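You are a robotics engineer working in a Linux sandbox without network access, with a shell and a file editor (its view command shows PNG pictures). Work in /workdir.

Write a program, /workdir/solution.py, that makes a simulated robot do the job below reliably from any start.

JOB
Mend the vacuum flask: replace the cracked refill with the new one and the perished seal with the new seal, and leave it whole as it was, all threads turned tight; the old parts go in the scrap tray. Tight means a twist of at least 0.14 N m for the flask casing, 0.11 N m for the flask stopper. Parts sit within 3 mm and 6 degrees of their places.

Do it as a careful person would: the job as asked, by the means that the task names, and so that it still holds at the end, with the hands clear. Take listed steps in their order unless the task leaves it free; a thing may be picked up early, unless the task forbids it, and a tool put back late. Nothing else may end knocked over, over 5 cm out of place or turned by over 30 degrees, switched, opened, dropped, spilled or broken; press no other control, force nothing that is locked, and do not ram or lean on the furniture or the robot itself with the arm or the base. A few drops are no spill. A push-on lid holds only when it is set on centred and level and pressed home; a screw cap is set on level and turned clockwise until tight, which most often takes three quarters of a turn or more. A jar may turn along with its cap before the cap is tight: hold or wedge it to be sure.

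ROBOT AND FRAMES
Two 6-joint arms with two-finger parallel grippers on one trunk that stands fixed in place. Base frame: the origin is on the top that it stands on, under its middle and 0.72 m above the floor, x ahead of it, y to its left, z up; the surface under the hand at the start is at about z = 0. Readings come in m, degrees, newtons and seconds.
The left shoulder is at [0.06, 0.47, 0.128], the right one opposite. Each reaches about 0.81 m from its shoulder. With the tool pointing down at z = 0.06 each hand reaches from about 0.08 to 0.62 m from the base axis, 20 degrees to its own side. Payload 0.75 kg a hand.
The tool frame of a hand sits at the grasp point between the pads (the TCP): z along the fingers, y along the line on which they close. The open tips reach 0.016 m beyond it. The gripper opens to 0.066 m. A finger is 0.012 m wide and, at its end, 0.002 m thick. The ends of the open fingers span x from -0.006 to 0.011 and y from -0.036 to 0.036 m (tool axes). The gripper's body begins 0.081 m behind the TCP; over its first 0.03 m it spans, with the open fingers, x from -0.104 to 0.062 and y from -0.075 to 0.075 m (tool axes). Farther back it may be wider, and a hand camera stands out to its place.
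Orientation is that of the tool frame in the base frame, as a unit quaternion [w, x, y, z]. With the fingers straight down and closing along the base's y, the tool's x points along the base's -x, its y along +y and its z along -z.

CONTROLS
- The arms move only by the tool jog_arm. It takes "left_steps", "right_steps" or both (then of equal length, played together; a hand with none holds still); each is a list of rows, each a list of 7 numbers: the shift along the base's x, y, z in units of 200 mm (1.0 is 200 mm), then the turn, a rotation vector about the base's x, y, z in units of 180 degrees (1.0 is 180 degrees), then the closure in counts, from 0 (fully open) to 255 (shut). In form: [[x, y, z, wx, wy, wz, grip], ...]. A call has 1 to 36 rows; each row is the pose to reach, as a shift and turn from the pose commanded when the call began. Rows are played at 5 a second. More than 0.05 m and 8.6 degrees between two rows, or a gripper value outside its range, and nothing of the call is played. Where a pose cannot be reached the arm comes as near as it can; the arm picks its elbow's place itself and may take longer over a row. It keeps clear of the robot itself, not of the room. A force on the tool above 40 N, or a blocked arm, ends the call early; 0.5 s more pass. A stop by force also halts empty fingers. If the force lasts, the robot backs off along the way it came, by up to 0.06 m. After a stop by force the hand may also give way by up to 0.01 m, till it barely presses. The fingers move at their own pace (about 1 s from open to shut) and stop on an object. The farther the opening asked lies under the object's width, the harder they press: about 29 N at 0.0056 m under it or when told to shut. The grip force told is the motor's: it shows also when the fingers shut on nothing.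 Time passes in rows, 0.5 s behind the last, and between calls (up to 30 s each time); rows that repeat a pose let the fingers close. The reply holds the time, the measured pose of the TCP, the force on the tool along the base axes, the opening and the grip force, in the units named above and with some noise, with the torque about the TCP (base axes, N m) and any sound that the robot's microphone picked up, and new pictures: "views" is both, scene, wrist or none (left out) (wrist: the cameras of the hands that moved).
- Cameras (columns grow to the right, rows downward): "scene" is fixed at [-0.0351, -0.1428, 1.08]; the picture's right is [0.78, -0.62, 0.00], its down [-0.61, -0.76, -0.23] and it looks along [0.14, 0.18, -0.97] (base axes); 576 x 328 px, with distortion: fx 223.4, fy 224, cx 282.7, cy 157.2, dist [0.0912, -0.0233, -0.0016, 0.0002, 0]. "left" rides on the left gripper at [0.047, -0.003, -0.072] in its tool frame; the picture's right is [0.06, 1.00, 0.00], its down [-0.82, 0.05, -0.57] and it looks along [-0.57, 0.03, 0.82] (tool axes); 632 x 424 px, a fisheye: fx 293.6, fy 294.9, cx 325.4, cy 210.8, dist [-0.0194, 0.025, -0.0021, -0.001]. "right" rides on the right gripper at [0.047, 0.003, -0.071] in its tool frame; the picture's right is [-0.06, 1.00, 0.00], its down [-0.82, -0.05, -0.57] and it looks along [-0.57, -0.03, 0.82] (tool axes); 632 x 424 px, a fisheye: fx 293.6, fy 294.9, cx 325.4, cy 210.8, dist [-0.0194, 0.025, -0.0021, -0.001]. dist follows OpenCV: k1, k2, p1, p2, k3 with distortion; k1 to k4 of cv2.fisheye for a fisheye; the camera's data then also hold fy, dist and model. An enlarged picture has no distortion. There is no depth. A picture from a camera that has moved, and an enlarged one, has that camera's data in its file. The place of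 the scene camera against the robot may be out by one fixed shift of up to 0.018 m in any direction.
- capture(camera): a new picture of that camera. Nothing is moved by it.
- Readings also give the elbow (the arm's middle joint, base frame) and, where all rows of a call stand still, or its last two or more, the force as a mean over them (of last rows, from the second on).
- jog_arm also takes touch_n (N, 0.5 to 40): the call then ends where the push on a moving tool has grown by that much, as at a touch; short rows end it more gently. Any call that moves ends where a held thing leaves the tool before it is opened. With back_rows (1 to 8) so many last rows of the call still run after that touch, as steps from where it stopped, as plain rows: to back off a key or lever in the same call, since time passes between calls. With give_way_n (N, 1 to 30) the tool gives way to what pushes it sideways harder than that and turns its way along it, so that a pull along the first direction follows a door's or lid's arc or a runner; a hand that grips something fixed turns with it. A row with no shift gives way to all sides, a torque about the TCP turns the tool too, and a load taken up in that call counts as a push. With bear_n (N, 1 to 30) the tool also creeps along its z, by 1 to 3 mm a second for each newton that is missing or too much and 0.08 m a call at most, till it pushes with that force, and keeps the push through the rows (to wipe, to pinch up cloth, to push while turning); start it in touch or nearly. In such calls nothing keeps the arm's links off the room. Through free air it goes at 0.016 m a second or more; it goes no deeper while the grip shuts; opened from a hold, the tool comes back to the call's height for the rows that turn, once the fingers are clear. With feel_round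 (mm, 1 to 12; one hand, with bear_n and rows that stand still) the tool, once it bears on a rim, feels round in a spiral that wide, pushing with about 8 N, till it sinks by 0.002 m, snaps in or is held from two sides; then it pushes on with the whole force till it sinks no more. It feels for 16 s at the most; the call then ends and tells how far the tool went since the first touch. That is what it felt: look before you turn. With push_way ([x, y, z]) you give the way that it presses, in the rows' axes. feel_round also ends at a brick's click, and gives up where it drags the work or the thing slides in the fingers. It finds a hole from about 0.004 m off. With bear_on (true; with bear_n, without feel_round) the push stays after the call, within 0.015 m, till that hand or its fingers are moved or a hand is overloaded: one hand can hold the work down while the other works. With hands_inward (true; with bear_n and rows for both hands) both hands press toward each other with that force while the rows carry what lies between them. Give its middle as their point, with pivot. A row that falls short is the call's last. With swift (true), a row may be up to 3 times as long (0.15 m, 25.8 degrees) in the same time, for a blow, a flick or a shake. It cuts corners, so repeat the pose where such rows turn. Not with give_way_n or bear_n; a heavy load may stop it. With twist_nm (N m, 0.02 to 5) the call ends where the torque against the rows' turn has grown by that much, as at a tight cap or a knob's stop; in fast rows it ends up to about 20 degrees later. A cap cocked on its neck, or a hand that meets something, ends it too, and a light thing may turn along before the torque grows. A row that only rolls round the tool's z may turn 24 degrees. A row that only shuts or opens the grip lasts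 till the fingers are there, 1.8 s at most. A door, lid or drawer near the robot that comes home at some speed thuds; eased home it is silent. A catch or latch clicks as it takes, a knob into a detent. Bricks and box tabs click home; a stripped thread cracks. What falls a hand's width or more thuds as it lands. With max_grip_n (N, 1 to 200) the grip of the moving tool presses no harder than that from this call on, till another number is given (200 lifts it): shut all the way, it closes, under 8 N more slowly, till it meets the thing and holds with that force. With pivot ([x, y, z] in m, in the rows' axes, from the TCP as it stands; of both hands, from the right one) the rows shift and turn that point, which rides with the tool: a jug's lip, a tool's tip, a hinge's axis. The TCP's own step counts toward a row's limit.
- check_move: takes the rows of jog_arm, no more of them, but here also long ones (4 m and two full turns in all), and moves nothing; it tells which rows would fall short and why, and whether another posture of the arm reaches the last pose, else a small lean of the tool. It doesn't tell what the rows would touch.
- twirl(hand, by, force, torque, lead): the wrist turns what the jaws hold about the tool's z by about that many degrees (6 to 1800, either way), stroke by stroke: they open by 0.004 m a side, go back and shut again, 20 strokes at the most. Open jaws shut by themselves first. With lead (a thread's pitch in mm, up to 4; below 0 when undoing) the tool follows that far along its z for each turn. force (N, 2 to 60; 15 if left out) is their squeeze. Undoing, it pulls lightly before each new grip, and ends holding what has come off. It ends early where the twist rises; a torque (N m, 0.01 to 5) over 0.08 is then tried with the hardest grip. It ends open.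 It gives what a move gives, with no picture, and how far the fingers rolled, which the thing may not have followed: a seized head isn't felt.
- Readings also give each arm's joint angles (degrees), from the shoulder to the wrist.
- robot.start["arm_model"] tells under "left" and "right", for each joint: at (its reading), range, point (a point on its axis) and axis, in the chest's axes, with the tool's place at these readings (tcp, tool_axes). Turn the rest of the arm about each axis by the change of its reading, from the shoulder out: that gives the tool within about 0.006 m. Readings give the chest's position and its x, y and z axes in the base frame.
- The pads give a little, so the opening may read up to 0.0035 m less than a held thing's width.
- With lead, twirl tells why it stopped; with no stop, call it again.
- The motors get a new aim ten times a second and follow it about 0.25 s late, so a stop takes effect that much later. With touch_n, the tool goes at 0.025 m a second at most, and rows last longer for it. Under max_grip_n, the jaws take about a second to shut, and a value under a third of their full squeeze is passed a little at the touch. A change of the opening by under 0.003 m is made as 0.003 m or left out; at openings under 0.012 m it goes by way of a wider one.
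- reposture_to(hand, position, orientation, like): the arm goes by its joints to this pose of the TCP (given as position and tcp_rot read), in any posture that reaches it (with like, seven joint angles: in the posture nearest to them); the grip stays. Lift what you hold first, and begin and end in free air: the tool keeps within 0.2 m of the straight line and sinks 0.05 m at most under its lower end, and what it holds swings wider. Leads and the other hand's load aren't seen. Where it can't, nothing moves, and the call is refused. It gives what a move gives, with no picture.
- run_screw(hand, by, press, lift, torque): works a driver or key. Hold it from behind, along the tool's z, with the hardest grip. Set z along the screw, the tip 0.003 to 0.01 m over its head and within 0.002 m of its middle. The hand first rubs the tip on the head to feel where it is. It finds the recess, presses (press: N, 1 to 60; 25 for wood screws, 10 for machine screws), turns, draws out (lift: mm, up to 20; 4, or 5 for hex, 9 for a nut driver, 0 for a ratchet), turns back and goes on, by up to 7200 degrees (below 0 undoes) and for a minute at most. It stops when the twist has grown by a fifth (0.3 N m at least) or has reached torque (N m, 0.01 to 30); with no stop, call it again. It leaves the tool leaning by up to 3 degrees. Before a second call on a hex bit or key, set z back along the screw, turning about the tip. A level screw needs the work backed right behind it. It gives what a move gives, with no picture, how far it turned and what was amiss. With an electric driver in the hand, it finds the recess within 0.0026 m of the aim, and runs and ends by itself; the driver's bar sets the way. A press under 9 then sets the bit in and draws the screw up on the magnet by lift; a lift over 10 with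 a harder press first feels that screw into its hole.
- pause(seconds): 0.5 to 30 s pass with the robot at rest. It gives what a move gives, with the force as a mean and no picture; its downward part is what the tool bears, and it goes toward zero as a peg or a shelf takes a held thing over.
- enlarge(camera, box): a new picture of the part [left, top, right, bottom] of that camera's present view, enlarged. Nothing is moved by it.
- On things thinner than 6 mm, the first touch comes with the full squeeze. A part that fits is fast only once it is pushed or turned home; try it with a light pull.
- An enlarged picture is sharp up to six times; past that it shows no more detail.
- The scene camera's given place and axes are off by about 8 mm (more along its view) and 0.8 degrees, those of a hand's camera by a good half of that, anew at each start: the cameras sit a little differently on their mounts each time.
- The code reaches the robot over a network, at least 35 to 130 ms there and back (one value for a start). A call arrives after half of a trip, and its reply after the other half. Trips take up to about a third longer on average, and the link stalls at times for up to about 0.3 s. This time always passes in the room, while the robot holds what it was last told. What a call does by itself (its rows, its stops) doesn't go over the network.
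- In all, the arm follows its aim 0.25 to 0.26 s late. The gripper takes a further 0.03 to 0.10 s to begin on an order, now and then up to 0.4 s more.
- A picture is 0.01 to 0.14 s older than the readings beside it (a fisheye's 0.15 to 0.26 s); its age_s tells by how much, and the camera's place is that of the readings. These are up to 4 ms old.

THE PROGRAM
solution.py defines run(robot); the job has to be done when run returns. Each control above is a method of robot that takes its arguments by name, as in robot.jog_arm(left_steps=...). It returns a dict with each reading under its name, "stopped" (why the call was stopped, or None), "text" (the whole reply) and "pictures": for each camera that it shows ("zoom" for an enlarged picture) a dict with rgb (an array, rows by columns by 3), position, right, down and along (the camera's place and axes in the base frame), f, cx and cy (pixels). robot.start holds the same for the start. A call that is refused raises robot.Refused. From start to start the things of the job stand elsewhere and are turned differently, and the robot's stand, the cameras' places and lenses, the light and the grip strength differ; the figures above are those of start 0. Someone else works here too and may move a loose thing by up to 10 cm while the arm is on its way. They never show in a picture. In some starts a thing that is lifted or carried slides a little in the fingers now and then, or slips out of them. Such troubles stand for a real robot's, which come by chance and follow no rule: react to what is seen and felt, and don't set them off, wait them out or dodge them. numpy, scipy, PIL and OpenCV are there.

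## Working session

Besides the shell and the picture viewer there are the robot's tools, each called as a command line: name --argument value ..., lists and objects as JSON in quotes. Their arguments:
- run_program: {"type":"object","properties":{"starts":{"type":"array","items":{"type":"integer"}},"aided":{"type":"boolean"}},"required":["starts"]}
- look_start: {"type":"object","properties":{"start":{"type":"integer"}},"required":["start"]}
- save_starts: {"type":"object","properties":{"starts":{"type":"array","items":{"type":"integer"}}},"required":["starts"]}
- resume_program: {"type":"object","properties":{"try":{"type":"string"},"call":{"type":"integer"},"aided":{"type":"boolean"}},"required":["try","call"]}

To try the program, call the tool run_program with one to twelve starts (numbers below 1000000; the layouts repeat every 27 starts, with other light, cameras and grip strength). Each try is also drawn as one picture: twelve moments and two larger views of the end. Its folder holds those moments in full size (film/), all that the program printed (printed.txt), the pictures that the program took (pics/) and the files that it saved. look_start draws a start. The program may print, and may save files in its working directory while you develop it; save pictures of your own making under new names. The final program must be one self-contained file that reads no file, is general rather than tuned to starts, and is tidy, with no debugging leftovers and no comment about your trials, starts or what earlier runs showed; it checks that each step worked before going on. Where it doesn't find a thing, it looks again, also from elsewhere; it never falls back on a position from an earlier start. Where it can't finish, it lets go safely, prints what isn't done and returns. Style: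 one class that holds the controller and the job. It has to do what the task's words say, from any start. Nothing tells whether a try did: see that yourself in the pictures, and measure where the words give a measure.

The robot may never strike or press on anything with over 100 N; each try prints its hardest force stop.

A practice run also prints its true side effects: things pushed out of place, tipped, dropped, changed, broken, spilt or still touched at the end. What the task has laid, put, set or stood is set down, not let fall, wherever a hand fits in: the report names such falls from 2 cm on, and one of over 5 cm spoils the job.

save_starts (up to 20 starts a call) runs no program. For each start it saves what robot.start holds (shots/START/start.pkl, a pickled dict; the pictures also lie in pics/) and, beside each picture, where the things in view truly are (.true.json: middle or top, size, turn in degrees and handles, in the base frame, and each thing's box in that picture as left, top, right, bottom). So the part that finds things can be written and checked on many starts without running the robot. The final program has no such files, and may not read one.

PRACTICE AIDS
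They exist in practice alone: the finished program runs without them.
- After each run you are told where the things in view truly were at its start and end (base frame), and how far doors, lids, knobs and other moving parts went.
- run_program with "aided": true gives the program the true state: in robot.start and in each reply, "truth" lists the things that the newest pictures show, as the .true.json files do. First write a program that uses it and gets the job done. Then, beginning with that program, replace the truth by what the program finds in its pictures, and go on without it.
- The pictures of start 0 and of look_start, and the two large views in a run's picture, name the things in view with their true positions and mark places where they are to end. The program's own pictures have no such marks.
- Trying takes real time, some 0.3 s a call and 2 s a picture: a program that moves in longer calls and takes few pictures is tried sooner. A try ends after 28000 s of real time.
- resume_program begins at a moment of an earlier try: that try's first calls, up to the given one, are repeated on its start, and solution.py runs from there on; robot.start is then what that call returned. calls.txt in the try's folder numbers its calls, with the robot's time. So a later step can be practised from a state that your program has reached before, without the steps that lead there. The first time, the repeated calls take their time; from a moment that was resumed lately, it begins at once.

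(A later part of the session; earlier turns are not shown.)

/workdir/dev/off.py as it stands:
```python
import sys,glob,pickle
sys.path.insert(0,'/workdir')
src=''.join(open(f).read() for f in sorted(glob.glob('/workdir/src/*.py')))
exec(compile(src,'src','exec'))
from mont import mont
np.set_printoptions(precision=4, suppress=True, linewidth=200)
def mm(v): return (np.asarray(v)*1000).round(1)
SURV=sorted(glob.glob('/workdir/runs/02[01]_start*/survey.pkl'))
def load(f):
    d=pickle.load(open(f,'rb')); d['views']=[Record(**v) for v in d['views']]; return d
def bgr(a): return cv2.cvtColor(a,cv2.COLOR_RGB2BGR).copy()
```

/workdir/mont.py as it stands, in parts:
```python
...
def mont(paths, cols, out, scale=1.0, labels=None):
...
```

```bash
cd /workdir; cat dev/dbg.py dev/full.py dev/m.sh dev/ed.py dev/o.sh dev/m2.sh dev/pics.sh; ls; ls tries 2>/dev/null | tail -20
```

```text
import pickle, os, time, traceback
np.set_printoptions(precision=4, suppress=True, linewidth=200)
OUT=open('out.txt','w'); LOG=open('more.txt','w')
def say(*a): print(*a,file=OUT,flush=True); note(*a)
_print=print
def note(*a): _print(*a,file=LOG,flush=True)
def print(*a,file=None,flush=False):
    if file is None: _print(*a); _print('>>',*a,file=OUT,flush=True); note('>>',*a)
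    else: _print(*a,file=file,flush=True)
def mm(v): return (np.asarray(v)*1000).round(1)
SHAPES=dict(FLASK=FLASK,CASING=CASING,REFILL=REFILL,NEW_SEAL=NEW_SEAL,OLD_SEAL=OLD_SEAL,SEALED=SEALED,UNSEALED=UNSEALED,FOOT=FOOT)
for _k,_v in SHAPES.items(): _v.key=_k
class Dbg(FlaskMender):
    skip=()
    def __init__(s,robot):
        s.n=0; s.k=0; s.truth={}; s.log=[]; s.fits=[]; s.quiet=False; s.was={}
        if 'left' not in (robot.start.get('pictures') or {}) or 'right' not in robot.start['pictures']: robot.start['pictures']=pickle.load(open('/workdir/shots/0/start.pkl','rb'))['pictures']
        super().__init__(robot); s.note(robot.start)
    def note(s,r):
        for t in r.get('truth') or []:
            if 'centre' in t:
                n=t['name']; old=s.truth.get(n); s.truth[n]=t
                if old and np.linalg.norm(np.subtract(old['centre'],t['centre']))>0.012 and not any(h.load and apart(s.pose(h)[0],np.array(t['centre']))<0.05 for h in s.hands): (say if n in('flask foot','scrap tray') or old['foot_top_z'][0]<0.003 else note)(f'   ~~ [{s.n}] {n} moved',old['centre'],t['centre'],'tilt',t['tilt'])
    def call(s,control,**kw):
        s.n+=1
        try: r=super().call(control,**kw)
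        except s.robot.Refused as e: say(f'   !! [{s.n}] REFUSED',control,str(e)[:300]); raise
        s.note(r); s.log.append((s.n,control,kw,{k:v for k,v in r.items() if k not in('pictures','text')}))
        odd=[x[:110] for x in r['text'].split('\n') if not x.startswith(('left_','right_','chest','time_s','left joints','right joints','truth','stops so far')) and 'times; it has' not in x and x.strip() and x!='taken']
        if odd: (note if 'torque grew' in odd[0] and len(odd)==1 else say)(f'   !! [{s.n}]',control,odd)
        return r
    def show(s,h,tag='',out=say):
        L=s.reading; p,R=s.pose(h); n=h.side
        out(f"[{s.n}] {tag} {n[0]} p={mm(p)} z={np.degrees(R[:2,2]).round(1)} F={L[n+'_ft_force']} T={L[n+'_wrist_torque']} o={L[n+'_opening']} gf={L[n+'_grip_force']}")
    def tr(s,*names,out=say):
        for n,t in s.truth.items():
            if any(a in n for a in names) and 'carton' not in n: out('   T',n,t['centre'],'yaw',t['yaw'],'tilt',t['tilt'],t['foot_top_z'])
    def snap(s,h,tag=None):
        s.call('pause',seconds=0.5); r=s.call('capture',camera=h if isinstance(h,str) else h.side); rgb=list(r['pictures'].values())[0]['rgb']
        cv2.imwrite(f'snap{s.n:03d}{tag or ""}.jpg',cv2.cvtColor(rgb,cv2.COLOR_RGB2BGR))
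    def keep(s,h,points,margin,tag):
        v=s.close_up(h,np.array(points),margin); cv2.imwrite(f'snap{s.n:03d}{tag}.jpg',cv2.cvtColor(v.rgb,cv2.COLOR_RGB2BGR)); s.fits.append(dict(name=tag,n=s.n,view=plain(v),truth=dict(s.truth))); return v
    def plan_route(s,hand,goal,ignore=()):
        c,g=super().plan_route(hand,goal,ignore)
        if g<0.008: (say if g<-0.005 else note)(f'   [{s.n}] route {hand.side} gap {g*1000:.0f} to',mm(s.pose(hand,goal)[0]))
        return c,g
    def travel(s,hand,point,axes,*a,**k):
        r=super().travel(hand,point,axes,*a,**k); d=np.degrees(s.joints(hand)-s.solve(hand,point,axes))
        if np.abs(d).max()>6: say(f'   [{s.n}] travel ended off',d.round(0),'at',np.degrees(s.joints(hand)).round(0))
        return r
    def casing_height(s):
        h=super().casing_height(); note(f'   [{s.n}] casing edge {h*1000:.1f}'); return h
    def grip(s,h,width,force=200):
        super().grip(h,width,force)
        if not width: s.show(h,'grip',note)
    def push_down(s,h,point,*a,**k):
        r=super().push_down(h,point,*a,**k); s.show(h,f'pushed {r} off {mm(s.pose(h)[0]-point)}',note); return r
    def press_top(s,*a):
        r=super().press_top(*a); note(f'   [{s.n}] proud',mm(r)); return r
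    def overview(s,h):
        v=super().overview(h); s.lastview=v
        if s.worker: s.fits.append(dict(name='over',n=s.n,view=plain(v),truth=dict(s.truth))); cv2.imwrite(f'snap{s.n:03d}.jpg',cv2.cvtColor(v.rgb,cv2.COLOR_RGB2BGR))
        return v
    def debug_tray(s,found):
        t=s.truth.get('scrap tray'); note(f'   [{s.n}] tray {found.merit:.2f} moved',mm(found.place-s.tray.place),found.bearing,'err',t and (mm(found.place[:2]-t['centre'][:2]),(found.bearing-t['yaw'])%180-90))
    def debug_middle(s,view,found):
        m=found.base+found.axis*(FLASK.grip-found.base[2]); (say if found.share<0.65 else note)(f'   [{s.n}] middle {found.share:.2f} off',mm(m-s.flask.place)[:2],'base z',mm(found.base[2]),'tilt',np.degrees(found.axis[:2]).round(1),'hand',mm(s.pose(s.worker)[0]-m))
    def debug_twists(s,t): note('   twists',t)
    def debug_trouble(s):
        note(traceback.format_exc()); say(f'   [{s.n}] at',' < '.join(f.name for f in traceback.extract_tb(__import__('sys').exc_info()[2])[:0:-1] if f.name!='require'))
        for h in s.hands: s.show(h,out=note)
        s.tr('flask','refill','seal',out=note); s.troubles=getattr(s,'troubles',0)+1
        if s.troubles>MAXTROUBLE: raise KeyboardInterrupt
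    def debug_peak(s,thing,place,merit): note(f'   peak {thing.name}',mm(place),round(merit,2))
    def debug_surprise(s,x):
        if x>12 and not s.quiet: (say if x>25 else note)(f'      [{s.n}] surprise {x:.0f}')
    def debug_fit(s,view,thing,found,shape=None):
        s.quiet=view.fisheye is not None
        if s.quiet: return
        s.k+=1; im=cv2.cvtColor(view.rgb,cv2.COLOR_RGB2BGR).copy(); shape=shape or thing.shape
        for p in project(view,outline(view,shape,found.base,found.axis)[0]): cv2.circle(im,(int(p[0]*8),int(p[1]*8)),9,(0,255,0),-1,cv2.LINE_AA,3)
        cv2.imwrite(f'fit{s.n:03d}.jpg',im); h=shape.height
        (say if found.share<0.66 else note)(f'   [{s.n}] fit {view.hand.side[0]} {shape.key} {found.share:.2f} off',mm(found.base+found.axis*h-thing.place-UP*h),'tilt',np.degrees(found.axis[:2]).round(1))
        s.fits.append(dict(name=shape.key,n=s.n,view=plain(view),base=found.base,axis=found.axis,place=thing.place.copy(),truth=dict(s.truth)))
    def debug_load(s,view,carrier,found):
        b,a=s.load_pose(carrier); shape=carrier.load.shape; im=cv2.cvtColor(view.rgb,cv2.COLOR_RGB2BGR).copy()
        for p in project(view,outline(view,shape,found.base,found.axis)[0]): cv2.circle(im,(int(p[0]*8),int(p[1]*8)),9,(0,255,0),-1,cv2.LINE_AA,3)
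        cv2.imwrite(f'fit{s.n:03d}.jpg',im)
        (say if found.share<0.7 or np.linalg.norm(found.base-b)>0.004 else note)(f'   [{s.n}] load {view.hand.side[0]} sees {shape.key} {found.share:.2f} off',mm(found.base-b),'tilt',np.degrees(found.axis[:2]).round(1),'was',np.degrees(a[:2]).round(1))
        s.fits.append(dict(name='load'+shape.key,n=s.n,view=plain(view),base=found.base,axis=found.axis,place=b,truth=dict(s.truth)))
    def save(s,name):
        d={k:v for k,v in vars(s).items() if k not in('robot','log','fits','reading','skip','lastview','troubles')}
        pickle.dump(d,open(f'state_{name}.pkl','wb')); note(f'== saved {name} at call {s.n} t={s.reading["time_s"]}'); s.marks=getattr(s,'marks',[])+[f'{name[:14]} {s.n}']
    def load(s,run,name):
        import glob
        vars(s).update(pickle.load(open(glob.glob(f'/workdir/runs/{run}*/state_{name}.pkl')[0],'rb'))); s.marks=[]
        for h in s.hands:
            h.errors=s.belief[h.slots[0]:h.slots[-1]+1]
            if h.load: h.load.shape=SHAPES[h.load.shape.key]
        for t in s.things: t.place=s.belief[t.slots[0]:t.slots[-1]+1]; t.shape=SHAPES[t.shape.key]
        s.skip=name
    def attempt(s,step):
        if s.skip:
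            if step.__name__==s.skip: s.skip=()
            return True
        r=super().attempt(step)
        if r: s.save(step.__name__); s.tr('flask','refill','seal',out=note)
        if step.__name__==UNTIL: raise KeyboardInterrupt
        return r
    def dump(s): pickle.dump(dict(log=s.log,fits=s.fits),open('log.pkl','wb')); say('| '+', '.join(getattr(s,'marks',[])),'| calls',s.n,'t',s.reading['time_s'])
def plain(v): return {k:(x.side if k=='hand' else None if k=='load' else x) for k,x in vars(v).items()}
MAXTROUBLE=4; UNTIL=None
def run(robot):
    s=Dbg(robot)
    try: main(s)
    except KeyboardInterrupt: pass
    except Exception: say(traceback.format_exc()[-900:])
    s.dump()
def main(s):
    s.mend()
#!/bin/bash
cd /workdir; cat src/*.py dev/dbg.py "$@" > solution.py; python3 -m pyflakes solution.py 2>/dev/null; python3 -c "import ast;ast.parse(open('/workdir/solution.py').read())"
def sub(f,a,b):
    f='/workdir/src/'+f if '/' not in f else f
    s=open(f).read(); assert s.count(a)==1,(f,s.count(a),a); open(f,'w').write(s.replace(a,b))
def cut(f,start,end,new):
    f='/workdir/src/'+f if '/' not in f else f
    s=open(f).read(); i=s.index(start); j=s.index(end,i+1) if end else len(s); open(f,'w').write(s[:i]+new+s[j:])
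A,B,C,D,E,F,G='a_head.py b_parts.py c_geom.py d_map.py e_ctrl.py f_plan.py g_skills.py'.split()
#!/bin/bash
# brief logs of a batch
cd /workdir; for d in runs/$1_start*; do echo "#### ${d##*/}"; grep -v "^>> The \(casing is tight\|flask is mended\)\|surprise" $d/out.txt | cut -c1-${2:-170}; done
#!/bin/bash
# detailed log between call numbers
cd /workdir; python3 - "$@" <<'P'
import sys,re,glob
run,a,b=sys.argv[1],int(sys.argv[2]),int(sys.argv[3]); T=len(sys.argv)>4; n=0; tb=False
for l in open(glob.glob(f'runs/{run}/more.txt')[0]):
    m=re.search(r'\[(\d+)\]',l[:16])
    if m: n=int(m.group(1)); tb=False
    if l.startswith('Traceback'): tb=True
    if a<=n<=b and not tb and 'peak' not in l and (T or not l.startswith('   T ')): print(l.rstrip()[:170])
P
#!/bin/bash
# usage: pics.sh run cols scale [numbers...]
cd /workdir; python3 - "$@" <<'P'
import sys,glob,re
from mont import mont
run,cols,scale,*ns=sys.argv[1:]
fs=glob.glob(f'runs/{run}*/snap*.jpg')+glob.glob(f'runs/{run}*/fit*.jpg')
num=lambda f:int(re.search(r'(\d{3})',f.split('/')[-1]).group(1))
fs=sorted([f for f in fs if not ns or str(num(f)) in ns],key=num)
mont(fs,int(cols),'v/m.png',float(scale),[f.split('/')[-1] for f in fs])
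P
dev
layouts.pkl
look.sh
mont.py
out.txt
pics
runs
shots
solution.py
src
src_v1
src_v2
src_v3
start0
t1.py
t10.py
t2.py
t3.py
t4.py
t5.py
t6.py
t7.py
t8.py
t9.py
tools_sum.py
v
```

```bash
cd /workdir; cat dev/ws.py dev/plan.py dev/tt.py dev/lg.py
```

```text
from off import *
import glob,sys
def state(run,name='look_around'):
    d=pickle.load(open(glob.glob(f'/workdir/runs/{run}/state_{name}.pkl')[0],'rb'))
    s=FlaskMender.__new__(FlaskMender); vars(s).update(d)
    SH=dict(FLASK=FLASK,CASING=CASING,REFILL=REFILL,NEW_SEAL=NEW_SEAL,OLD_SEAL=OLD_SEAL,SEALED=SEALED,UNSEALED=UNSEALED,FOOT=FOOT)
    for h in s.hands:
        h.errors=s.belief[h.slots[0]:h.slots[-1]+1]
        if h.load: h.load.shape=SH[h.load.shape.key]
    for t in s.things: t.place=s.belief[t.slots[0]:t.slots[-1]+1]; t.shape=SH[t.shape.key]
    s.q={h.side:s.solve(h,np.array([0.22,0.4*(1 if h.side=='left' else -1),SAFE_HEIGHT]),attitude(-90*(1 if h.side=='left' else -1))) for h in s.hands}
    s.joints=lambda h:s.q[h.side]
    return s
def draw(s,marks=()):
    im=np.zeros(MAP_SHAPE+(3,),np.uint8); im[s.off_table>0]=(90,60,40); im[s.bare]=(200,150,100); im[s.clutter==0]=(0,0,200)
    pts=map_points(); im[np.abs(gap_to_tray(s.tray,pts))<0.003]=0; im[apart(pts,SHAFT_FOOT)<POST_RADIUS]=60
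    for sh in SHOULDER.values(): im[apart(pts,sh)<0.105]=60
    for t in s.things:
        if t.standing: im[apart(pts,t.place)<t.shape.radius]=255
    for m in marks: im[np.abs(apart(pts,m)-0.03)<0.002]=(0,255,0)
    return im[::-1,::-1].copy()
if __name__=='__main__':
    ims=[]
    for run in sys.argv[1:]:
        s=state(run); w=s.choose_work_spot(); print(run,mm(w.spot),w.bearing.round(),round(w.risk,2)); ims.append(draw(s,[w.spot]))
        spots=s.free_spots(s.flask); spots=spots[(spots[:,0]>0.08)&(s.reach_of(s.worker, spots) < 0.55) & (s.reach_of(s.holder, spots) < 0.8)]
        offsets=np.arange(-52.5,53,7.5); bearings=bearing_of(spots - SHOULDER[s.holder.side])[:, None] + offsets
        rs=[s.risk(*pose,ignore=s.things,others=[]) for pose in s.poses_at_work(spots[:,None],bearings)]
        tot=rs[0].max(0)+rs[1].max(0)
        for k in np.argsort(tot.min(1))[:4]:
            j=tot[k].argmin(); print('  ',mm(spots[k]),offsets[j],rs[0][:,k,j].round(1),rs[1][:,k,j].round(1))
    cv2.imwrite('/workdir/v/m.png',np.hstack(ims))
from off import *
import time
L=pickle.load(open('/workdir/layouts.pkl','rb'))
class P(FlaskMender):
    def __init__(s,T,move=None):
        pic=dict(rgb=None,f=1,cx=0,cy=0); super().__init__(Record(start=dict(pictures=dict(left=pic,right=pic))))
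        s.T=T; pts=map_points(); lf=T['leaflet']; arr=1 if lf['centre'][0]>0 else 2
        tab=((pts[...,0]>-0.065)&(pts[...,0]<0.6) if arr==1 else (pts[...,0]<0.275)).astype(np.uint8)
        s.off_table=MAP_CELL*cv2.distanceTransform(tab,cv2.DIST_L2,5); unk=np.zeros(MAP_SHAPE,bool)
        for n,t in T.items():
            if n.startswith(('leaflet','mug','carton')):
                unk|=(np.abs((pts-t['centre'])@about(2,np.radians(t['yaw'])))[...,:2]<np.array(t['size'][:2])/2).all(-1)
        s.clutter=MAP_CELL*cv2.distanceTransform((~unk).astype(np.uint8),cv2.DIST_L2,5)
        t=T['scrap tray']; s.tray=Record(place=np.r_[t['centre'][:2],0],bearing=t['yaw']+90)
        for th,n in((s.flask,'flask foot'),(s.refill,'new refill'),(s.seal,'new seal')): s.put(th,np.r_[T[n]['centre'][:2],0])
        s.holder,s.worker=s.hands if s.tray.place[1]>0 else s.hands[::-1]; s.q={}
        for h in s.hands: s.home(h)
    def home(s,h): m=1 if h.side=='left' else -1; s.q[h.side]=s.solve(h,np.array([0.22,0.4*m,SAFE_HEIGHT]),attitude(-90*m))
    def joints(s,h): return s.q[h.side]
def one(k):
    T=L[k%27]
    if 'scrap tray' not in T: return f'{k} no tray'
    if 'leaflet' not in T: T['leaflet']=dict(centre=[-0.3,-0.15,0],size=[0.42,0.19],yaw=90) if T['scrap tray']['centre'][1]<0 else dict(centre=[0.35,0.3,0],size=[0.42,0.19],yaw=90)
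    s=P(T); t=time.time(); W,H=s.worker,s.holder; note=''
    if k>=27:
        rng=np.random.default_rng(k); th=[s.flask,s.refill,s.seal][rng.integers(3)]; sp=s.free_spots(th); d=np.linalg.norm(sp-th.place,axis=1); sp=sp[(d<0.1)&(d>0.05)]
        if len(sp): th.place[:]=sp[rng.integers(len(sp))]
    f0=s.flask.place.copy()
    pf=s.plan_pick(W,s.flask,ANY_DIP); w=s.choose_work_spot(); s.put(s.flask,w.spot)
    for th in (s.refill,s.seal):
        if s.waiting_risks(w)[th.name]>s.moving_risk(th):
            pk=s.plan_pick(W,th,ANY_DIP); pl=s.choose_spot(W,th,th.place.copy(),pk.dip,lambda:sum(s.waiting_risks(w).values())); th.place[:]=pl.spot; note+=f' MOVE {th.name[4:]} d{pk.dip} {pk.risk:.1f}/{pl.risk:.1f}'
    _,p,a=s.poses_at_work(w.spot,w.bearing)[0]; s.q[H.side]=s.solve(H,p[0],a[0]); q=np.degrees(s.q[H.side]); hm=s.risk(H,p,a,ignore=[s.flask],others=[]).max()
    rate=lambda:sum(s.waiting_risks(w).values())
    park=s.choose_spot(W,s.casing,w.spot,90,rate,rate())
    s.put(s.casing,park.spot); s.home(H); nd=np.array(list(s.waiting_risks(w).values())).round(1)
    D=s.choose_spot(W,s.old_seal,np.array([w.spot[0],0,0]),90,lambda:s.plan_pick(H,s.old_seal,ANY_DIP).risk); s.put(s.old_seal,D.spot); ph=s.plan_pick(H,s.old_seal,ANY_DIP)
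    return f"{k:2d} {W.side[0]} {time.time()-t:.0f}s d{pf.dip} {pf.risk:.1f} S{mm(w.spot[:2]).astype(int)} q{q[3:5].round()} {hm:.1f} wait {nd} P{np.linalg.norm(park.spot-w.spot)*1e3:.0f} D d{ph.dip} {D.risk:.1f}{note}"
if __name__=='__main__':
    from multiprocessing import Pool
    for r in Pool(2).map(one,range(int(sys.argv[1]),int(sys.argv[2]))):
        if 'no tray' not in r: print(r)
import pickle,glob,sys,numpy as np
run,a,b,*names=sys.argv[1:]
L=pickle.load(open(glob.glob(f'/workdir/runs/{run}/log.pkl')[0],'rb'))['log']; last=None
for n,c,kw,r in L:
    if int(a)<=n<=int(b):
        t={x['name']:x for x in r.get('truth') or []}
        now=[(k[:7],(np.array(t[k]['centre'])*1000).astype(int).tolist(),t[k]['tilt']) for k in t if any(q in k for q in names) and 'carton' not in k]
        sd=[k[:-6] for k in kw if k.endswith('_steps')]
        if sd and now!=last:
            s=sd[0]; print(n,s[0],len(kw[s+'_steps']),(np.array(r[s+'_position'])*1000).round().astype(int),r[s+'_opening'],r[s+'_ft_force'],*now); last=now
import pickle,glob,sys,numpy as np
from scipy.spatial.transform import Rotation as R
L=pickle.load(open(glob.glob(f'/workdir/runs/{sys.argv[1]}*/log.pkl')[0],'rb'))['log']; a,b=map(int,sys.argv[2:4]); both=len(sys.argv)>4
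for n,c,kw,r in L:
    if not a<=n<=b or c=='enlarge': continue
    side=[k[:-6] for k in kw if k.endswith('_steps')]
    if not side: print(n,c); continue
    s=side[0]; rows=kw[s+'_steps']
    def st(s): return f"{s[0]} p{np.round(np.array(r[s+'_position'])*1000,1)} o{r[s+'_opening']} g{r[s+'_grip_force']} F{r[s+'_ft_force']} T{r[s+'_wrist_torque']}"
    print(n,len(rows),np.round(np.array(rows[-1][:3])*200,1),round(np.linalg.norm(rows[-1][3:6])*180,1),rows[-1][6],st(s),'|'+st('left' if s=='right' else 'right')[:26] if both else '',(r['stopped'] or '')[:50])
```

```bash
cd /workdir; ls runs | tail -20; ls runs/044_start11 | grep -v "^fit\|^snap"; cat runs/044_start11/printed.txt | tail -30; dev/o.sh 044 150 | head -120
```

```text
038_start27
039_start27
040_start27
041_start27
042_start27
042_start4
043_start10
043_start2
043_start3
043_start5
043_start7
043_start8
044_start11
044_start12
044_start13
044_start14
044_start15
044_start17
044_start2
044_start3
calls.txt
film
film.png
log.pkl
more.txt
out.txt
pics
printed.txt
solution.py
state_grip_flask.pkl
state_look_around.pkl
state_park_casing.pkl
state_unscrew_casing.pkl
park_casing: stopped in row 3 (right hand): the held thing left the tool; the commanded pose is now the measured one
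The casing has left the right hand.
Looking for the flask.
pull_old_seal: the flask can't be found
Looking for the flask.
pull_old_seal: the flask can't be found
Looking for the flask.
pull_old_seal: the flask can't be found
Looking for the flask.
pull_old_seal: the flask can't be found
#### 044_start11
   !! [259] jog_arm ['stopped in row 3 (right hand): the held thing left the tool; the commanded pose is now the measured one']
>> park_casing: stopped in row 3 (right hand): the held thing left the tool; the commanded pose is now the measured one
   [259] at play < nudge < glide < go_straight < park_casing
>> The casing has left the right hand.
   [266] fit r SEALED 0.17 off [  4.7 -10.8   0. ] tilt [ 0.2 -0.9]
   [266] fit r SEALED 0.31 off [  4.7 -11.3  -0.5] tilt [-0. -2.]
>> Looking for the flask.
>> pull_old_seal: the flask can't be found
   [305] at search < find < pull_old_seal
>> Looking for the flask.
>> pull_old_seal: the flask can't be found
   [347] at search < find < pull_old_seal
>> Looking for the flask.
>> pull_old_seal: the flask can't be found
   [389] at search < find < pull_old_seal
>> Looking for the flask.
>> pull_old_seal: the flask can't be found
   [431] at search < find < pull_old_seal
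| look_around 42, grip_flask 97, unscrew_casing 252, park_casing 263 | calls 431 t 639.9
#### 044_start12
   [99] travel ended off [ 1. -0. -4. -1.  7.  2.] at [  71.   -2.  125.    0.   58. -149.]
   [490] load l sees REFILL 0.88 off [-2.8 -0.9 -3.4] tilt [ 0.1 -0.2] was [-0.1 -0.1]
   ~~ [525] new seal moved [0.147, -0.183, 0.006] [0.237, -0.18, 0.006] tilt 0
   [526] fit r NEW_SEAL 0.00 off [-0.9  0.9  0.2] tilt [-0.1  0. ]
   [526] fit r NEW_SEAL 0.00 off [-3.9  5.   0.9] tilt [ 0.3 -0.3]
>> Looking for the new seal.
| look_around 42, grip_flask 143, unscrew_casing 285, park_casing 312, pull_old_seal 351, scrap_old_refi 377, scrap_old_seal 432, fit_new_refill 517, 
#### 044_start13
   [84] route left gap -45 to [-143.4  -96.9   48. ]
   !! [85] jog_arm ["left hand out of reach, approached as far as the arm can: row 24 (row 24: the arm would meet the robot's body;"]
   !! [86] jog_arm ["left hand out of reach, approached as far as the arm can: row 1 (row 1: the arm would meet the robot's body; s"]
   [86] travel ended off [-18. -19. -21.  40.  21. -67.] at [106.  18.  72. -50.  59.  46.]
   [88] fit l FLASK 0.00 off [0. 0. 0.] tilt [0. 0.]
   [88] fit l FLASK 0.00 off [0. 0. 0.] tilt [0. 0.]
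>> grip_flask: the flask is no longer in its place
   [88] at take_from_side < grip_flask
   [99] route left gap -53 to [-143.4  -96.9   48. ]
   !! [100] jog_arm ["left hand out of reach, approached as far as the arm can: row 5 (row 5: the arm would meet the robot's body; s"]
   [100] travel ended off [-24. -17.  -0.  17.  -5. -37.] at [ 99.  20.  93. -73.  34.  77.]
   [102] fit l FLASK 0.00 off [0. 0. 0.] tilt [0. 0.]
   [102] fit l FLASK 0.00 off [0. 0. 0.] tilt [0. 0.]
>> grip_flask: the flask is no longer in its place
   [102] at take_from_side < grip_flask
   [115] route left gap -41 to [-143.5  -96.9   48. ]
   !! [116] jog_arm ["left hand out of reach, approached as far as the arm can: row 2 (row 2: the arm would meet the robot's body; s"]
   [116] travel ended off [-21. -21.  -1.  24.   0. -42.] at [103.  15.  92. -67.  39.  71.]
   [118] fit l FLASK 0.00 off [0. 0. 0.] tilt [0. 0.]
   [118] fit l FLASK 0.00 off [0. 0. 0.] tilt [0. 0.]
>> grip_flask: the flask is no longer in its place
   [118] at take_from_side < grip_flask
   !! [123] jog_arm ["left hand out of reach, approached as far as the arm can: row 1 (row 1: the arm would meet the robot's body; s"]
   [132] route left gap -43 to [-143.5  -96.9   48. ]
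   !! [133] jog_arm ["left hand out of reach, approached as far as the arm can: row 1 (row 1: the arm would meet the robot's body; s"]
   [133] travel ended off [-21. -22.  -2.  26.   1. -46.] at [103.  14.  90. -65.  40.  68.]
   [135] fit l FLASK 0.00 off [0. 0. 0.] tilt [0. 0.]
   [135] fit l FLASK 0.00 off [0. 0. 0.] tilt [0. 0.]
>> grip_flask: the flask is no longer in its place
   [135] at take_from_side < grip_flask
>> Not done: grip_flask, unscrew_casing, park_casing, pull_old_seal, scrap_old_refill, scrap_old_seal, fit_new_refill, fit_new_seal, put_casing_on, ti
| look_around 42 | calls 140 t 202.3
#### 044_start14
   [88] route right gap -41 to [-163.1  100.    48.2]
   !! [89] jog_arm ["right hand out of reach, approached as far as the arm can: row 19 (row 19: the arm would meet the robot's body"]
   !! [90] REFUSED reposture_to it found no way there; nothing moved
   !! [91] reposture_to ['stopped (right hand): the force on the tool passed its limit at 52 N (the readings are from after the stop) (h']
>> grip_flask: stopped (right hand): the force on the tool passed its limit at 52 N (the readings are from after the stop) (hand on the robot's body);
   [91] at cross_over < travel < travel < take_from_side < grip_flask
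   [104] route right gap -21 to [-163.2  100.2   48.2]
   !! [105] jog_arm ["right hand out of reach, approached as far as the arm can: row 1 (row 1: the arm would meet the robot's body; "]
   !! [106] jog_arm ["right hand out of reach, approached as far as the arm can: row 1 (row 1: the arm would meet the robot's body; "]
   [270] load l sees CASING 0.04 off [-0.9  0.4  2.1] tilt [ 0.3 -1.4] was [ 0.1 -1.2]
   [270] load l sees CASING 0.02 off [-29.7  17.6   6.1] tilt [ 8.6 -2.2] was [ 0.1 -1.2]
>> park_casing: the casing didn't meet the table
   [281] at set_down < put_aside < park_casing
   [285] load l sees CASING 0.04 off [-1.   0.3  0.8] tilt [ 0.4 -0.1] was [ 0.2 -0.1]
   [285] load l sees CASING 0.14 off [-34.5  16.8   4.8] tilt [11.1 -2.5] was [ 0.2 -0.1]
>> park_casing: the casing didn't meet the table
   [296] at set_down < put_aside < park_casing
   [300] load l sees CASING 0.03 off [-0.7  0.2  1.3] tilt [-0.2 -0. ] was [-0.3 -0.1]
   [300] load l sees CASING 0.12 off [-33.8  16.7   0.3] tilt [ 9.  -2.2] was [-0.3 -0.1]
>> park_casing: the casing didn't meet the table
   [311] at set_down < put_aside < park_casing
   [315] load l sees CASING 0.04 off [0.4 0.5 2.7] tilt [-0.5 -0.6] was [-0.2 -0.3]
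   [315] load l sees CASING 0.18 off [-34.   14.2  10.2] tilt [11.7 -0.8] was [-0.2 -0.3]
>> park_casing: the casing didn't meet the table
   [326] at set_down < put_aside < park_casing
| look_around 42, grip_flask 120, unscrew_casing 260 | calls 326 t 444.4
#### 044_start15
>> fit_new_seal: the new seal doesn't go onto the neck
   [506] at fit_new_seal
   [507] route right gap -6 to [176.3 -66.6 187.1]
>> fit_new_seal: the new seal doesn't go home
   [564] at fit_new_seal
| look_around 46, grip_flask 103, unscrew_casing 255, park_casing 284, pull_old_seal 322, scrap_old_refi 348, scrap_old_seal 402, fit_new_refill 476, 
#### 044_start17
   [373] travel ended off [ 0.  2. -5. -1.  7.  1.] at [ 84.  -4. 116.  -3.  75. 142.]
| look_around 42, grip_flask 103, unscrew_casing 238, park_casing 267, pull_old_seal 311, scrap_old_refi 337, scrap_old_seal 392, fit_new_refill 467, 
#### 044_start2
   [384] travel ended off [-3.  1. -5.  3.  7. -4.] at [ 92. -25. 133.   7.  75.  15.]
   !! [398] jog_arm ['stopped in row 1 (right hand): the force on the tool passed its limit at 40 N (the readings are from after the']
>> scrap_old_seal: stopped in row 1 (right hand): the force on the tool passed its limit at 40 N (the readings are from after the stop); the commanded
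   [398] at play < nudge < push_down < push_down < lay_in_tray < scrap_old_seal
   [402] route right gap -26 to [  36.  -270.5   91.6]
   ~~ [403] cracked refill moved [0.063, -0.213, 0.028] [0.066, -0.2, 0.028] tilt 90
   !! [416] jog_arm ['stopped in row 1 (right hand): the force on the tool passed its limit at 40 N (the readings are from after the']
>> scrap_old_seal: stopped in row 1 (right hand): the force on the tool passed its limit at 40 N (the readings are from after the stop); the commanded
   [416] at play < nudge < glide < push_down < push_down < lay_in_tray < scrap_old_seal
   [420] route right gap -26 to [  36.  -263.    91.6]
| look_around 42, grip_flask 101, unscrew_casing 237, park_casing 266, pull_old_seal 310, scrap_old_refi 336, scrap_old_seal 439, fit_new_refill 509, 
#### 044_start3
   ~~ [353] flask foot moved [0.195, -0.141, 0.018] [0.247, -0.148, 0.018] tilt 0
   [400] fit r FOOT 0.03 off [0.9 0.7 0.1] tilt [ 0.  -0.1]
   [400] fit r FOOT 0.14 off [12.  16.5 -2.4] tilt [-1.5 -0.7]
>> Looking for the flask.
   [733] travel ended off [-3.  2. -7.  3.  4. -1.] at [ 23. -27.  90.   4. 115. -67.]
| look_around 42, grip_flask 107, unscrew_casing 236, park_casing 266, pull_old_seal 306, scrap_old_refi 333, scrap_old_seal 397, fit_new_refill 477, 
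```

```bash
cd /workdir; python3 dev/tt.py 044_start11 246 264 casing; python3 dev/lg.py 044_start11 250 263; echo; python3 dev/tt.py 044_start14 255 272 casing;  python3 dev/lg.py 044_start14 258 270; tail -n 3 runs/044_start11/calls.txt
```

```text
247 r 5 [ 326 -138  165] 0.0609 [-1.6, -1.7, -3.5] ('flask c', [329, -140, 121], 1)
250 l 1 [ 320 -135   24] 0.0609 [0.6, 0.9, 2.7] ('flask c', [330, -140, 121], 1)
251 l 1 [ 319 -136   24] 0.0609 [0.5, 0.9, 3.9] ('flask c', [330, -140, 122], 1)
253 r 3 [ 326 -137  177] 0.0609 [0.9, 0.1, -4.0] ('flask c', [330, -140, 132], 1)
254 r 4 [ 325 -137  202] 0.0609 [1.0, 0.8, -3.8] ('flask c', [330, -138, 158], 1)
255 r 3 [ 325 -138  218] 0.0609 [-0.3, 1.2, -3.5] ('flask c', [329, -139, 174], 1)
256 r 3 [ 324 -140  237] 0.0609 [0.3, 0.8, -4.1] ('flask c', [329, -141, 192], 1)
257 r 2 [ 323 -140  259] 0.0609 [-3.6, -4.5, -4.7] ('flask c', [328, -141, 215], 1)
258 r 2 [ 324 -140  272] 0.0609 [-4.3, -5.1, -4.8] ('flask c', [328, -140, 228], 1)
259 r 3 [ 322 -140  292] 0.001 [1.1, 1.7, 2.0] ('flask c', [328, -141, 109], 0)
264 r 6 [ 313 -146  225] 0.0661 [4.8, 6.5, 17.5] ('flask c', [327, -143, 109], 1)
250 1 [ 0.  0. -3.] 0.0 255 l p[ 319.5 -135.2   23.8] o0.0609 g32.2 F[0.6, 0.9, 2.7] T[0.02, 0.03, 0.1]  
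251 1 [ 0.  0. -3.] 0.0 255 l p[ 319.4 -135.5   23.7] o0.0609 g32.8 F[0.5, 0.9, 3.9] T[0.08, 0.02, 0.14]  
252 1 [ 0.  0. -3.] 0.0 255 l p[ 319.4 -136.2   23.5] o0.0609 g32.2 F[0.4, 0.7, 5.7] T[0.14, 0.09, 0.03]  
253 3 [-2.   0.1 17.6] 2.3 255 r p[ 326.4 -137.4  176.7] o0.0609 g32.6 F[0.9, 0.1, -4.0] T[0.14, -0.05, -0.05]  
254 4 [-2.  -0.7 24.7] 1.3 255 r p[ 324.8 -137.3  202.2] o0.0609 g32.7 F[1.0, 0.8, -3.8] T[0.1, -0.15, -0.01]  
255 3 [ 0.1 -2.  16.9] 0.2 255 r p[ 324.7 -137.7  218.4] o0.0609 g33.2 F[-0.3, 1.2, -3.5] T[0.09, -0.13, 0.0]  
256 3 [-0.7 -1.7 18.4] 0.2 255 r p[ 324.2 -139.6  236.7] o0.0609 g33.5 F[0.3, 0.8, -4.1] T[0.14, -0.04, -0.01]  
257 2 [-0.5  1.7 12.1] 1.0 255 r p[ 323.1 -140.3  259.3] o0.0609 g32.6 F[-3.6, -4.5, -4.7] T[0.07, -0.09, -0.03]  
258 2 [-0.4  0.2 12.8] 0.8 255 r p[ 323.6 -139.7  272.5] o0.0609 g33.1 F[-4.3, -5.1, -4.8] T[0.12, -0.06, -0.02]  
259 3 [-1.6 -0.8 17.3] 0.3 255 r p[ 321.8 -140.2  291.5] o0.001 g0.0 F[1.1, 1.7, 2.0] T[-0.06, -0.03, -0.04]  stopped in row 3 (right hand): the held thing left
260 pause
261 2 [0. 0. 0.] 0.0 170 r p[ 321.7 -140.2  291.4] o0.022 g0.1 F[1.0, 1.3, 1.3] T[-0.09, -0.03, 0.04]  
262 2 [0. 0. 0.] 0.0 0 r p[ 321.6 -140.2  291.3] o0.0661 g0.0 F[1.6, 1.0, 2.8] T[-0.06, -0.01, -0.01]  
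263 3 [ 0.9 -1.5 16.1] 0.8 0 r p[ 322.2 -142.9  308.4] o0.0661 g0.0 F[-3.9, -4.8, -4.8] T[0.15, -0.06, 0.04]  

255 l 14 [-172  175  166] 0.0611 [1.3, 1.7, -4.0] ('flask c', [-169, 181, 113], 2)
258 l 5 [-171  174  177] 0.0611 [1.1, 1.5, -3.0] ('flask c', [-168, 181, 124], 2)
261 l 4 [-169  174  195] 0.0611 [0.1, 0.3, -3.1] ('flask c', [-168, 180, 142], 0)
262 l 4 [-169  174  216] 0.0608 [-0.7, -0.8, -3.2] ('flask c', [-168, 181, 124], 2)
263 l 4 [-168  174  239] 0.0608 [-0.4, 0.5, -4.6] ('flask c', [-167, 181, 147], 2)
264 l 3 [-168  176  256] 0.0608 [0.7, 1.7, -5.8] ('flask c', [-167, 182, 164], 2)
265 l 3 [-168  177  278] 0.0608 [2.7, 4.5, -4.9] ('flask c', [-168, 183, 186], 2)
266 l 3 [-168  176  296] 0.0608 [3.1, 4.1, -4.6] ('flask c', [-168, 182, 205], 2)
267 l 3 [-166  176  316] 0.0608 [3.5, 4.6, -5.2] ('flask c', [-167, 181, 225], 2)
268 l 22 [-164  296  155] 0.0605 [2.6, 2.5, -2.4] ('flask c', [-205, 251, 130], 86)
271 l 1 [-171  294  152] 0.0605 [3.4, 1.8, -2.3] ('flask c', [-213, 249, 127], 86)
272 l 1 [-172  292  151] 0.0605 [-1.5, -0.1, 1.1] ('flask c', [-214, 246, 128], 87)
258 5 [ 0.  0. 18.] 0.0 255 l p[-171.   174.5  176.9] o0.0611 g33.0 F[1.1, 1.5, -3.0] T[-0.09, 0.08, 0.01]  
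259 pause
261 4 [ 1.9 -0.2 19.9] 2.7 255 l p[-169.3  173.5  194.8] o0.0611 g32.6 F[0.1, 0.3, -3.1] T[-0.16, 0.06, 0.02]  
262 4 [-1.1  2.6 22.3] 0.7 255 l p[-169.4  174.   216.2] o0.0608 g33.4 F[-0.7, -0.8, -3.2] T[-0.08, 0.12, -0.01]  
263 4 [ 1.4  1.1 20.7] 0.5 255 l p[-168.5  174.4  238.9] o0.0608 g33.1 F[-0.4, 0.5, -4.6] T[-0.14, 0.07, 0.05]  
264 3 [ 0.7  1.5 17.8] 0.3 255 l p[-168.3  175.6  256.4] o0.0608 g32.7 F[0.7, 1.7, -5.8] T[-0.12, 0.13, 0.0]  
265 3 [ 0.5 -1.3 15.2] 0.8 255 l p[-167.7  177.3  278. ] o0.0608 g33.0 F[2.7, 4.5, -4.9] T[-0.15, 0.04, 0.02]  
266 3 [ 1.3 -0.7 18.3] 0.3 255 l p[-167.5  176.4  296.5] o0.0608 g33.0 F[3.1, 4.1, -4.6] T[-0.07, 0.14, 0.01]  
267 3 [ 1.6  0.8 19.5] 0.3 255 l p[-165.8  176.   316.5] o0.0608 g33.5 F[3.5, 4.6, -5.2] T[-0.14, 0.05, 0.03]  
268 22 [  -4.8  117.3 -161.8] 82.3 255 l p[-163.9  296.2  155.1] o0.0605 g31.0 F[2.6, 2.5, -2.4] T[0.09, -0.14, 0.0]  
269 pause
429 638.9 s jog_arm
430 639.9 s pause
431 640.0 s capture
```

```bash
cd /workdir; cat runs/043_start7/out.txt | cut -c1-170; cat runs/043_start7/printed.txt
```

```text
   [64] load l sees FLASK 0.60 off [3.1 0.4 0.6] tilt [-2.1  1.4] was [-0.9  1.3]
   [64] load l sees FLASK 0.56 off [ 4.5  0.2 -8.3] tilt [-2.7  1.4] was [-0.9  1.3]
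   [195] load l sees CASING 0.89 off [ 0.3 -1.3  6.6] tilt [-0.  -0.9] was [-0.1 -1.1]
   [380] load l sees REFILL 0.69 off [ 0.1  0.9 -1.5] tilt [0.2 2.3] was [0.2 1.1]
   [384] load r sees REFILL 0.72 off [-3.1  4.  -1.5] tilt [ 0.1 -0.3] was [-0.2 -0.1]
   [387] load r sees REFILL 0.78 off [-0.4  3.9 -6.6] tilt [-0.1 -0.3] was [-0.  -0.1]
   [427] load l sees NEW_SEAL 1.00 off [ 0.9  1.2 -4.8] tilt [0.7 1.9] was [0.7 0.2]
   [525] load r sees CASING 0.99 off [-3.5  3.6 -2.8] tilt [ 0.6 -0.6] was [ 0.4 -0.2]
      [588] surprise 74
>> The casing is tight at 0.50 N m.
      [648] surprise 67
>> The flask is mended.
| look_around 42, grip_flask 119, unscrew_casing 185, park_casing 215, pull_old_seal 254, scrap_old_refi 281, scrap_old_seal 338, fit_new_refill 405, fit_new_seal 485, pu
The casing is tight at 0.50 N m.
The flask is mended.
```

```bash
cd /workdir; for d in runs/04[34]_start*; do echo "## $d"; awk '/saved fit_new_refill/{f=1} /saved fit_new_seal/{f=0} f' $d/more.txt | grep -E "pushed|proud|NEW_SEAL.*was" | cut -c1-130 | head -7; done
```

```text
## runs/043_start10
   [440] load r sees NEW_SEAL 0.72 off [ 0.5 -1.   0.4] tilt [ 1. -2.] was [ 1.4 -0.7]
[451] pushed True off [-1.  -2.3  5.9] r p=[264.2 -99.3 161.5] z=[-0.5 -1.7] F=[-2.3, -3.3, -1.7] T=[0.18, -0.1, -0.01] o=0.0097 g
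[475] pushed True off [-1.4 -2.1  6.4] r p=[278.4 -94.6 161.4] z=[-0.  -0.1] F=[-1.0, -1.1, 1.4] T=[-0.1, 0.01, -0.01] o=0.0285 gf
   [477] proud 0.4
## runs/043_start2
## runs/043_start3
   [464] load r sees NEW_SEAL 0.77 off [ 0.3 -2.8 -0.2] tilt [ 0.1 -1. ] was [-0.1 -1.1]
[471] pushed True off [-0.4 -3.1  9.6] r p=[ 175.8 -161.4  165. ] z=[ 0.3 -0.8] F=[0.0, -0.7, 1.2] T=[0.19, 0.03, 0.0] o=0.0096 gf
   [475] load r sees NEW_SEAL 0.79 off [0.2 0.2 0.3] tilt [-0.8  0.6] was [0.1 0.9]
[481] pushed True off [-1.1  0.4  9.7] r p=[ 175.  -158.1  165.1] z=[-0.6 -0.3] F=[0.7, 0.5, 2.4] T=[0.1, -0.12, -0.02] o=0.0096 g
   [485] load r sees NEW_SEAL 0.79 off [ 0.1 -0.   0.1] tilt [-0.   1.3] was [0.4 1.1]
[493] pushed True off [-0.6 -0.7  9.4] r p=[ 175.5 -159.2  164.8] z=[-1.  -0.6] F=[-0.9, -1.7, 0.0] T=[0.14, -0.11, 0.01] o=0.0096
   [497] load r sees NEW_SEAL 0.74 off [ 0.1 -0.1  0.1] tilt [-0.1  1.5] was [0.4 1.1]
## runs/043_start5
   [461] load r sees NEW_SEAL 0.68 off [-0.  -1.3 -0.3] tilt [0.5 4.1] was [0.6 3.7]
[471] pushed True off [ 0.  -0.3  6.2] r p=[ 282.6 -101.4  161.8] z=[-0.2  0.6] F=[-1.6, -3.0, 3.5] T=[0.17, -0.06, -0.06] o=0.009
[493] pushed True off [-0.5 -1.7 16.7] r p=[295.7 -96.1 171.8] z=[0.5 0.6] F=[-2.8, -4.1, -1.3] T=[0.09, -0.1, 0.01] o=0.0286 gf=0
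   [495] proud 10.7
[515] pushed True off [-2.7 -1.   5.5] r p=[293.5 -95.4 160.6] z=[-0.3  0.2] F=[-1.8, -1.7, -0.9] T=[0.03, 0.05, -0.01] o=0.0286 g
   [517] proud -0.5
## runs/043_start7
   [427] load l sees NEW_SEAL 1.00 off [ 0.9  1.2 -4.8] tilt [0.7 1.9] was [0.7 0.2]
[440] pushed True off [-0.8  0.3  2.9] l p=[280.4  80.9 162.6] z=[-0.1  1.5] F=[1.3, -2.3, -1.3] T=[-0.11, -0.05, 0.02] o=0.0092 g
[458] pushed True off [-1.4  2.6  8.7] l p=[265.1  86.1 163.8] z=[ 0.2 -0.5] F=[-1.7, 3.6, -1.2] T=[-0.11, -0.05, 0.03] o=0.029 gf
   [460] proud 2.7
[479] pushed True off [0.1 0.1 6.2] l p=[266.6  83.6 161.2] z=[ 0.4 -0.7] F=[-2.0, 3.3, 5.4] T=[-0.17, -0.01, -0.01] o=0.0291 gf=0
   [482] proud 0.2
## runs/043_start8
   [441] load l sees NEW_SEAL 0.86 off [-0.6  0.7  0.2] tilt [-0.7 -0.8] was [-1.1 -1.7]
[451] pushed True off [-0.3  1.   5. ] l p=[208.7 139.  160. ] z=[0.4 1.1] F=[-0.8, 2.8, -0.4] T=[-0.17, -0.16, 0.0] o=0.0096 gf=1
[470] pushed True off [-0.2  1.3  6.4] l p=[194.3 144.1 161.5] z=[-0.1  0.1] F=[-1.9, 4.7, -1.6] T=[-0.11, -0.01, -0.04] o=0.0289 
   [472] proud 0.4
## runs/044_start11
## runs/044_start12
   [553] load r sees NEW_SEAL 0.82 off [-3.3 -0.1  0.7] tilt [-2.3 -0.1] was [-1.5 -0.3]
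[567] pushed True off [0.5 0.7 6.2] r p=[ 199.9 -185.2    8.4] z=[27.1 25. ] F=[1.3, 2.8, 0.5] T=[0.05, -0.14, 0.0] o=0.0112 gf=13
   [586] load r sees NEW_SEAL 0.87 off [-0.4  0.2  0.2] tilt [-2.2  0.2] was [-1.4  1.4]
[594] pushed True off [ 0.6 -0.7  6.4] r p=[174.7 -82.1 160.6] z=[-1.  -0.9] F=[0.1, 0.7, -0.6] T=[0.14, -0.08, -0.01] o=0.0099 gf
[612] pushed True off [-0.4 -0.8  6.4] r p=[188.8 -79.7 161.5] z=[ 0.2 -0.1] F=[-1.0, -3.0, -0.4] T=[0.13, -0.05, -0.02] o=0.0291 
   [614] proud 0.4
## runs/044_start13
## runs/044_start14
## runs/044_start15
   [498] load r sees NEW_SEAL 0.77 off [-0.3 -1.3 -0. ] tilt [ 0.8 -0.3] was [ 0.7 -0.4]
[506] pushed True off [0.1 0.1 8. ] r p=[176.3 -66.5 164.1] z=[0.5 0.5] F=[0.0, 0.7, 2.8] T=[0.04, -0.17, -0.01] o=0.0092 gf=20.2
   [510] load r sees NEW_SEAL 0.76 off [0.1 0.4 0.5] tilt [-0.4 -1.6] was [0.5 1. ]
[522] pushed True off [-0.9  1.   2.7] r p=[175.4 -65.8 158.6] z=[-0.5 -1.8] F=[-0.7, -1.2, 8.8] T=[0.2, -0.18, -0.05] o=0.0096 gf
[535] pushed True off [-0.6 -0.9 16.2] r p=[190.4 -64.9 171.4] z=[0.2 0.6] F=[0.0, -3.8, 1.9] T=[0.18, -0.1, -0.02] o=0.0292 gf=0.
   [537] proud 10.2
[551] pushed True off [ 1.3 -2.2 15.9] r p=[192.3 -66.2 171.1] z=[0.2 0.4] F=[1.6, -2.3, 14.8] T=[0.11, -0.29, -0.04] o=0.0292 gf=
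## runs/044_start17
   [488] load r sees NEW_SEAL 0.72 off [ 1.2 -0.7  0.3] tilt [ 1.1 -2. ] was [ 1.7 -0.4]
[498] pushed True off [0.4 1.  2.8] r p=[ 178.1 -126.9  157.4] z=[-0.2 -1.2] F=[0.2, -0.7, 7.3] T=[0.06, -0.01, -0.02] o=0.0098 gf
[514] pushed True off [-0.8 -1.5  5.2] r p=[ 192.1 -127.4  160.3] z=[-0.4 -0.2] F=[-0.8, -3.6, 1.3] T=[0.13, -0.08, 0.0] o=0.029 g
   [516] proud -0.8
## runs/044_start2
   [533] load l sees NEW_SEAL 0.79 off [2.  3.4 0.3] tilt [-0.3 -2.5] was [ 1.5 -0.7]
[541] pushed True off [-0.4  0.3  5. ] l p=[189.8  35.  159. ] z=[-1.8 -2.1] F=[-0.6, 1.2, 2.5] T=[-0.11, -0.11, 0.01] o=0.0095 gf
[563] pushed True off [-0.1  0.8  6.3] l p=[175.7  40.3 161.3] z=[-0.3 -0.3] F=[-1.1, 4.0, -1.3] T=[-0.15, -0.04, 0.01] o=0.0289 g
   [565] proud 0.3
## runs/044_start3
   [504] load r sees NEW_SEAL 0.76 off [-0.2 -0.2  0.4] tilt [ 0.6 -0.1] was [ 0.4 -0.4]
[511] pushed True off [-0.6 -1.6  5.2] r p=[ 239.5 -147.6  161.3] z=[-0.4  0.3] F=[-2.2, -3.2, -2.1] T=[0.08, -0.03, 0.02] o=0.009
[531] pushed True off [1.  0.4 6.4] r p=[ 256.2 -144.3  161.5] z=[0.1 0.6] F=[-0.4, -1.2, 11.0] T=[0.09, -0.06, 0.0] o=0.0291 gf=1
   [534] proud 0.4
```

```bash
cd /workdir; grep -h "tray " runs/044_start*/more.txt | grep moved | head -20; ls runs/044_start15/snap* runs/044_start17/snap* runs/044_start3/snap*; cat mont.py; python3 - <<'P'
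import glob
from mont import mont
fs=sorted(glob.glob('runs/044_start15/snap*'))[:2]+sorted(glob.glob('runs/044_start17/snap*'))[:2]+sorted(glob.glob('runs/044_start12/snap*'))[:2]
mont(fs,2,'v/m.png',0.8,[f[5:] for f in fs])
P
```

```text
   [359] tray 0.07 moved [-10.   0.   0.] -3 err (array([0., 2.]), -2.0)
   [416] tray 0.07 moved [-15.   57.5   0. ] 9 err (array([-5. , 59.5]), 10.0)
   [330] tray 0.08 moved [-5.  0.  0.] -15 err (array([-0.5, -3.5]), -13.0)
   [386] tray 0.14 moved [-5.  0.  0.] 0 err (array([-0.5, -3.5]), 2.0)
   [319] tray 0.08 moved [-12.5  -5.    0. ] -12 err (array([-7.5, -4. ]), 19.0)
   [375] tray 0.14 moved [-2.5  2.5  0. ] -27 err (array([2.5, 3.5]), 4.0)
   [318] tray 0.08 moved [ -60. -115.    0.] -45 err (array([ -54., -114.]), -32.0)
   [386] tray 0.14 moved [ 0.  -2.5  0. ] -12 err (array([ 6. , -1.5]), 1.0)
   [405] tray 0.13 moved [0.  7.5 0. ] -12 err (array([7., 2.]), 1.0)
   [423] tray 0.13 moved [0.  2.5 0. ] -12 err (array([8. , 1.5]), 1.0)
   [315] tray 0.08 moved [-12.5   0.    0. ] 9 err (array([-7.,  1.]), 1.0)
   [380] tray 0.08 moved [-15.  20.   0.] 12 err (array([-10.5,  21. ]), 4.0)
runs/044_start15/snap330.jpg
runs/044_start15/snap386.jpg
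runs/044_start17/snap319.jpg
runs/044_start17/snap375.jpg
runs/044_start3/snap315.jpg
runs/044_start3/snap380.jpg
runs/044_start3/snap404.jpg
runs/044_start3/snap407.jpg
runs/044_start3/snap410.jpg
import sys, cv2, numpy as np
def mont(paths, cols, out, scale=1.0, labels=None):
    ims=[cv2.imread(p) if isinstance(p,str) else p for p in paths]
    h=max(i.shape[0] for i in ims); w=max(i.shape[1] for i in ims)
    rows=(len(ims)+cols-1)//cols
    M=np.zeros((rows*h,cols*w,3),np.uint8)
    for k,i in enumerate(ims):
        i=i.copy()
        lab=labels[k] if labels else (paths[k][-28:] if isinstance(paths[k],str) else str(k))
        cv2.putText(i,str(lab),(4,14),0,0.45,(0,255,255),1)
        M[(k//cols)*h:(k//cols)*h+i.shape[0],(k%cols)*w:(k%cols)*w+i.shape[1]]=i
    if scale!=1: M=cv2.resize(M,None,fx=scale,fy=scale,interpolation=cv2.INTER_AREA)
    cv2.imwrite(out,M)
if __name__=='__main__':
    mont(sys.argv[3:],int(sys.argv[2]),sys.argv[1])
def plot(panels,out,W=1300,H=130):
    cols=[(0,0,0),(0,0,255),(0,160,0),(255,0,0),(200,0,200),(0,160,200)]; ims=[]
    for title,series in panels:
        im=np.full((H,W,3),255,np.uint8); lo=min(np.min(s) for s in series); hi=max(np.max(s) for s in series)+1e-9
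        y0=int(H-8-(0-lo)/(hi-lo)*(H-16)); cv2.line(im,(0,y0),(W,y0),(200,200,200),1)
        for s,c in zip(series,cols):
            pts=np.stack([np.linspace(60,W-5,len(s)),H-8-(np.array(s)-lo)/(hi-lo)*(H-16)],1).astype(np.int32)
            cv2.polylines(im,[pts],False,c,1,cv2.LINE_AA)
            for p in pts: cv2.circle(im,tuple(map(int,p)),2,c,-1)
        for t,y in((f'{hi:.2f}',12),(title,H//2),(f'{lo:.2f}',H-4)): cv2.putText(im,t,(2,y),0,0.4,(0,0,0),1)
        im[-1]=0; ims.append(im)
    cv2.imwrite(out,np.vstack(ims))
```

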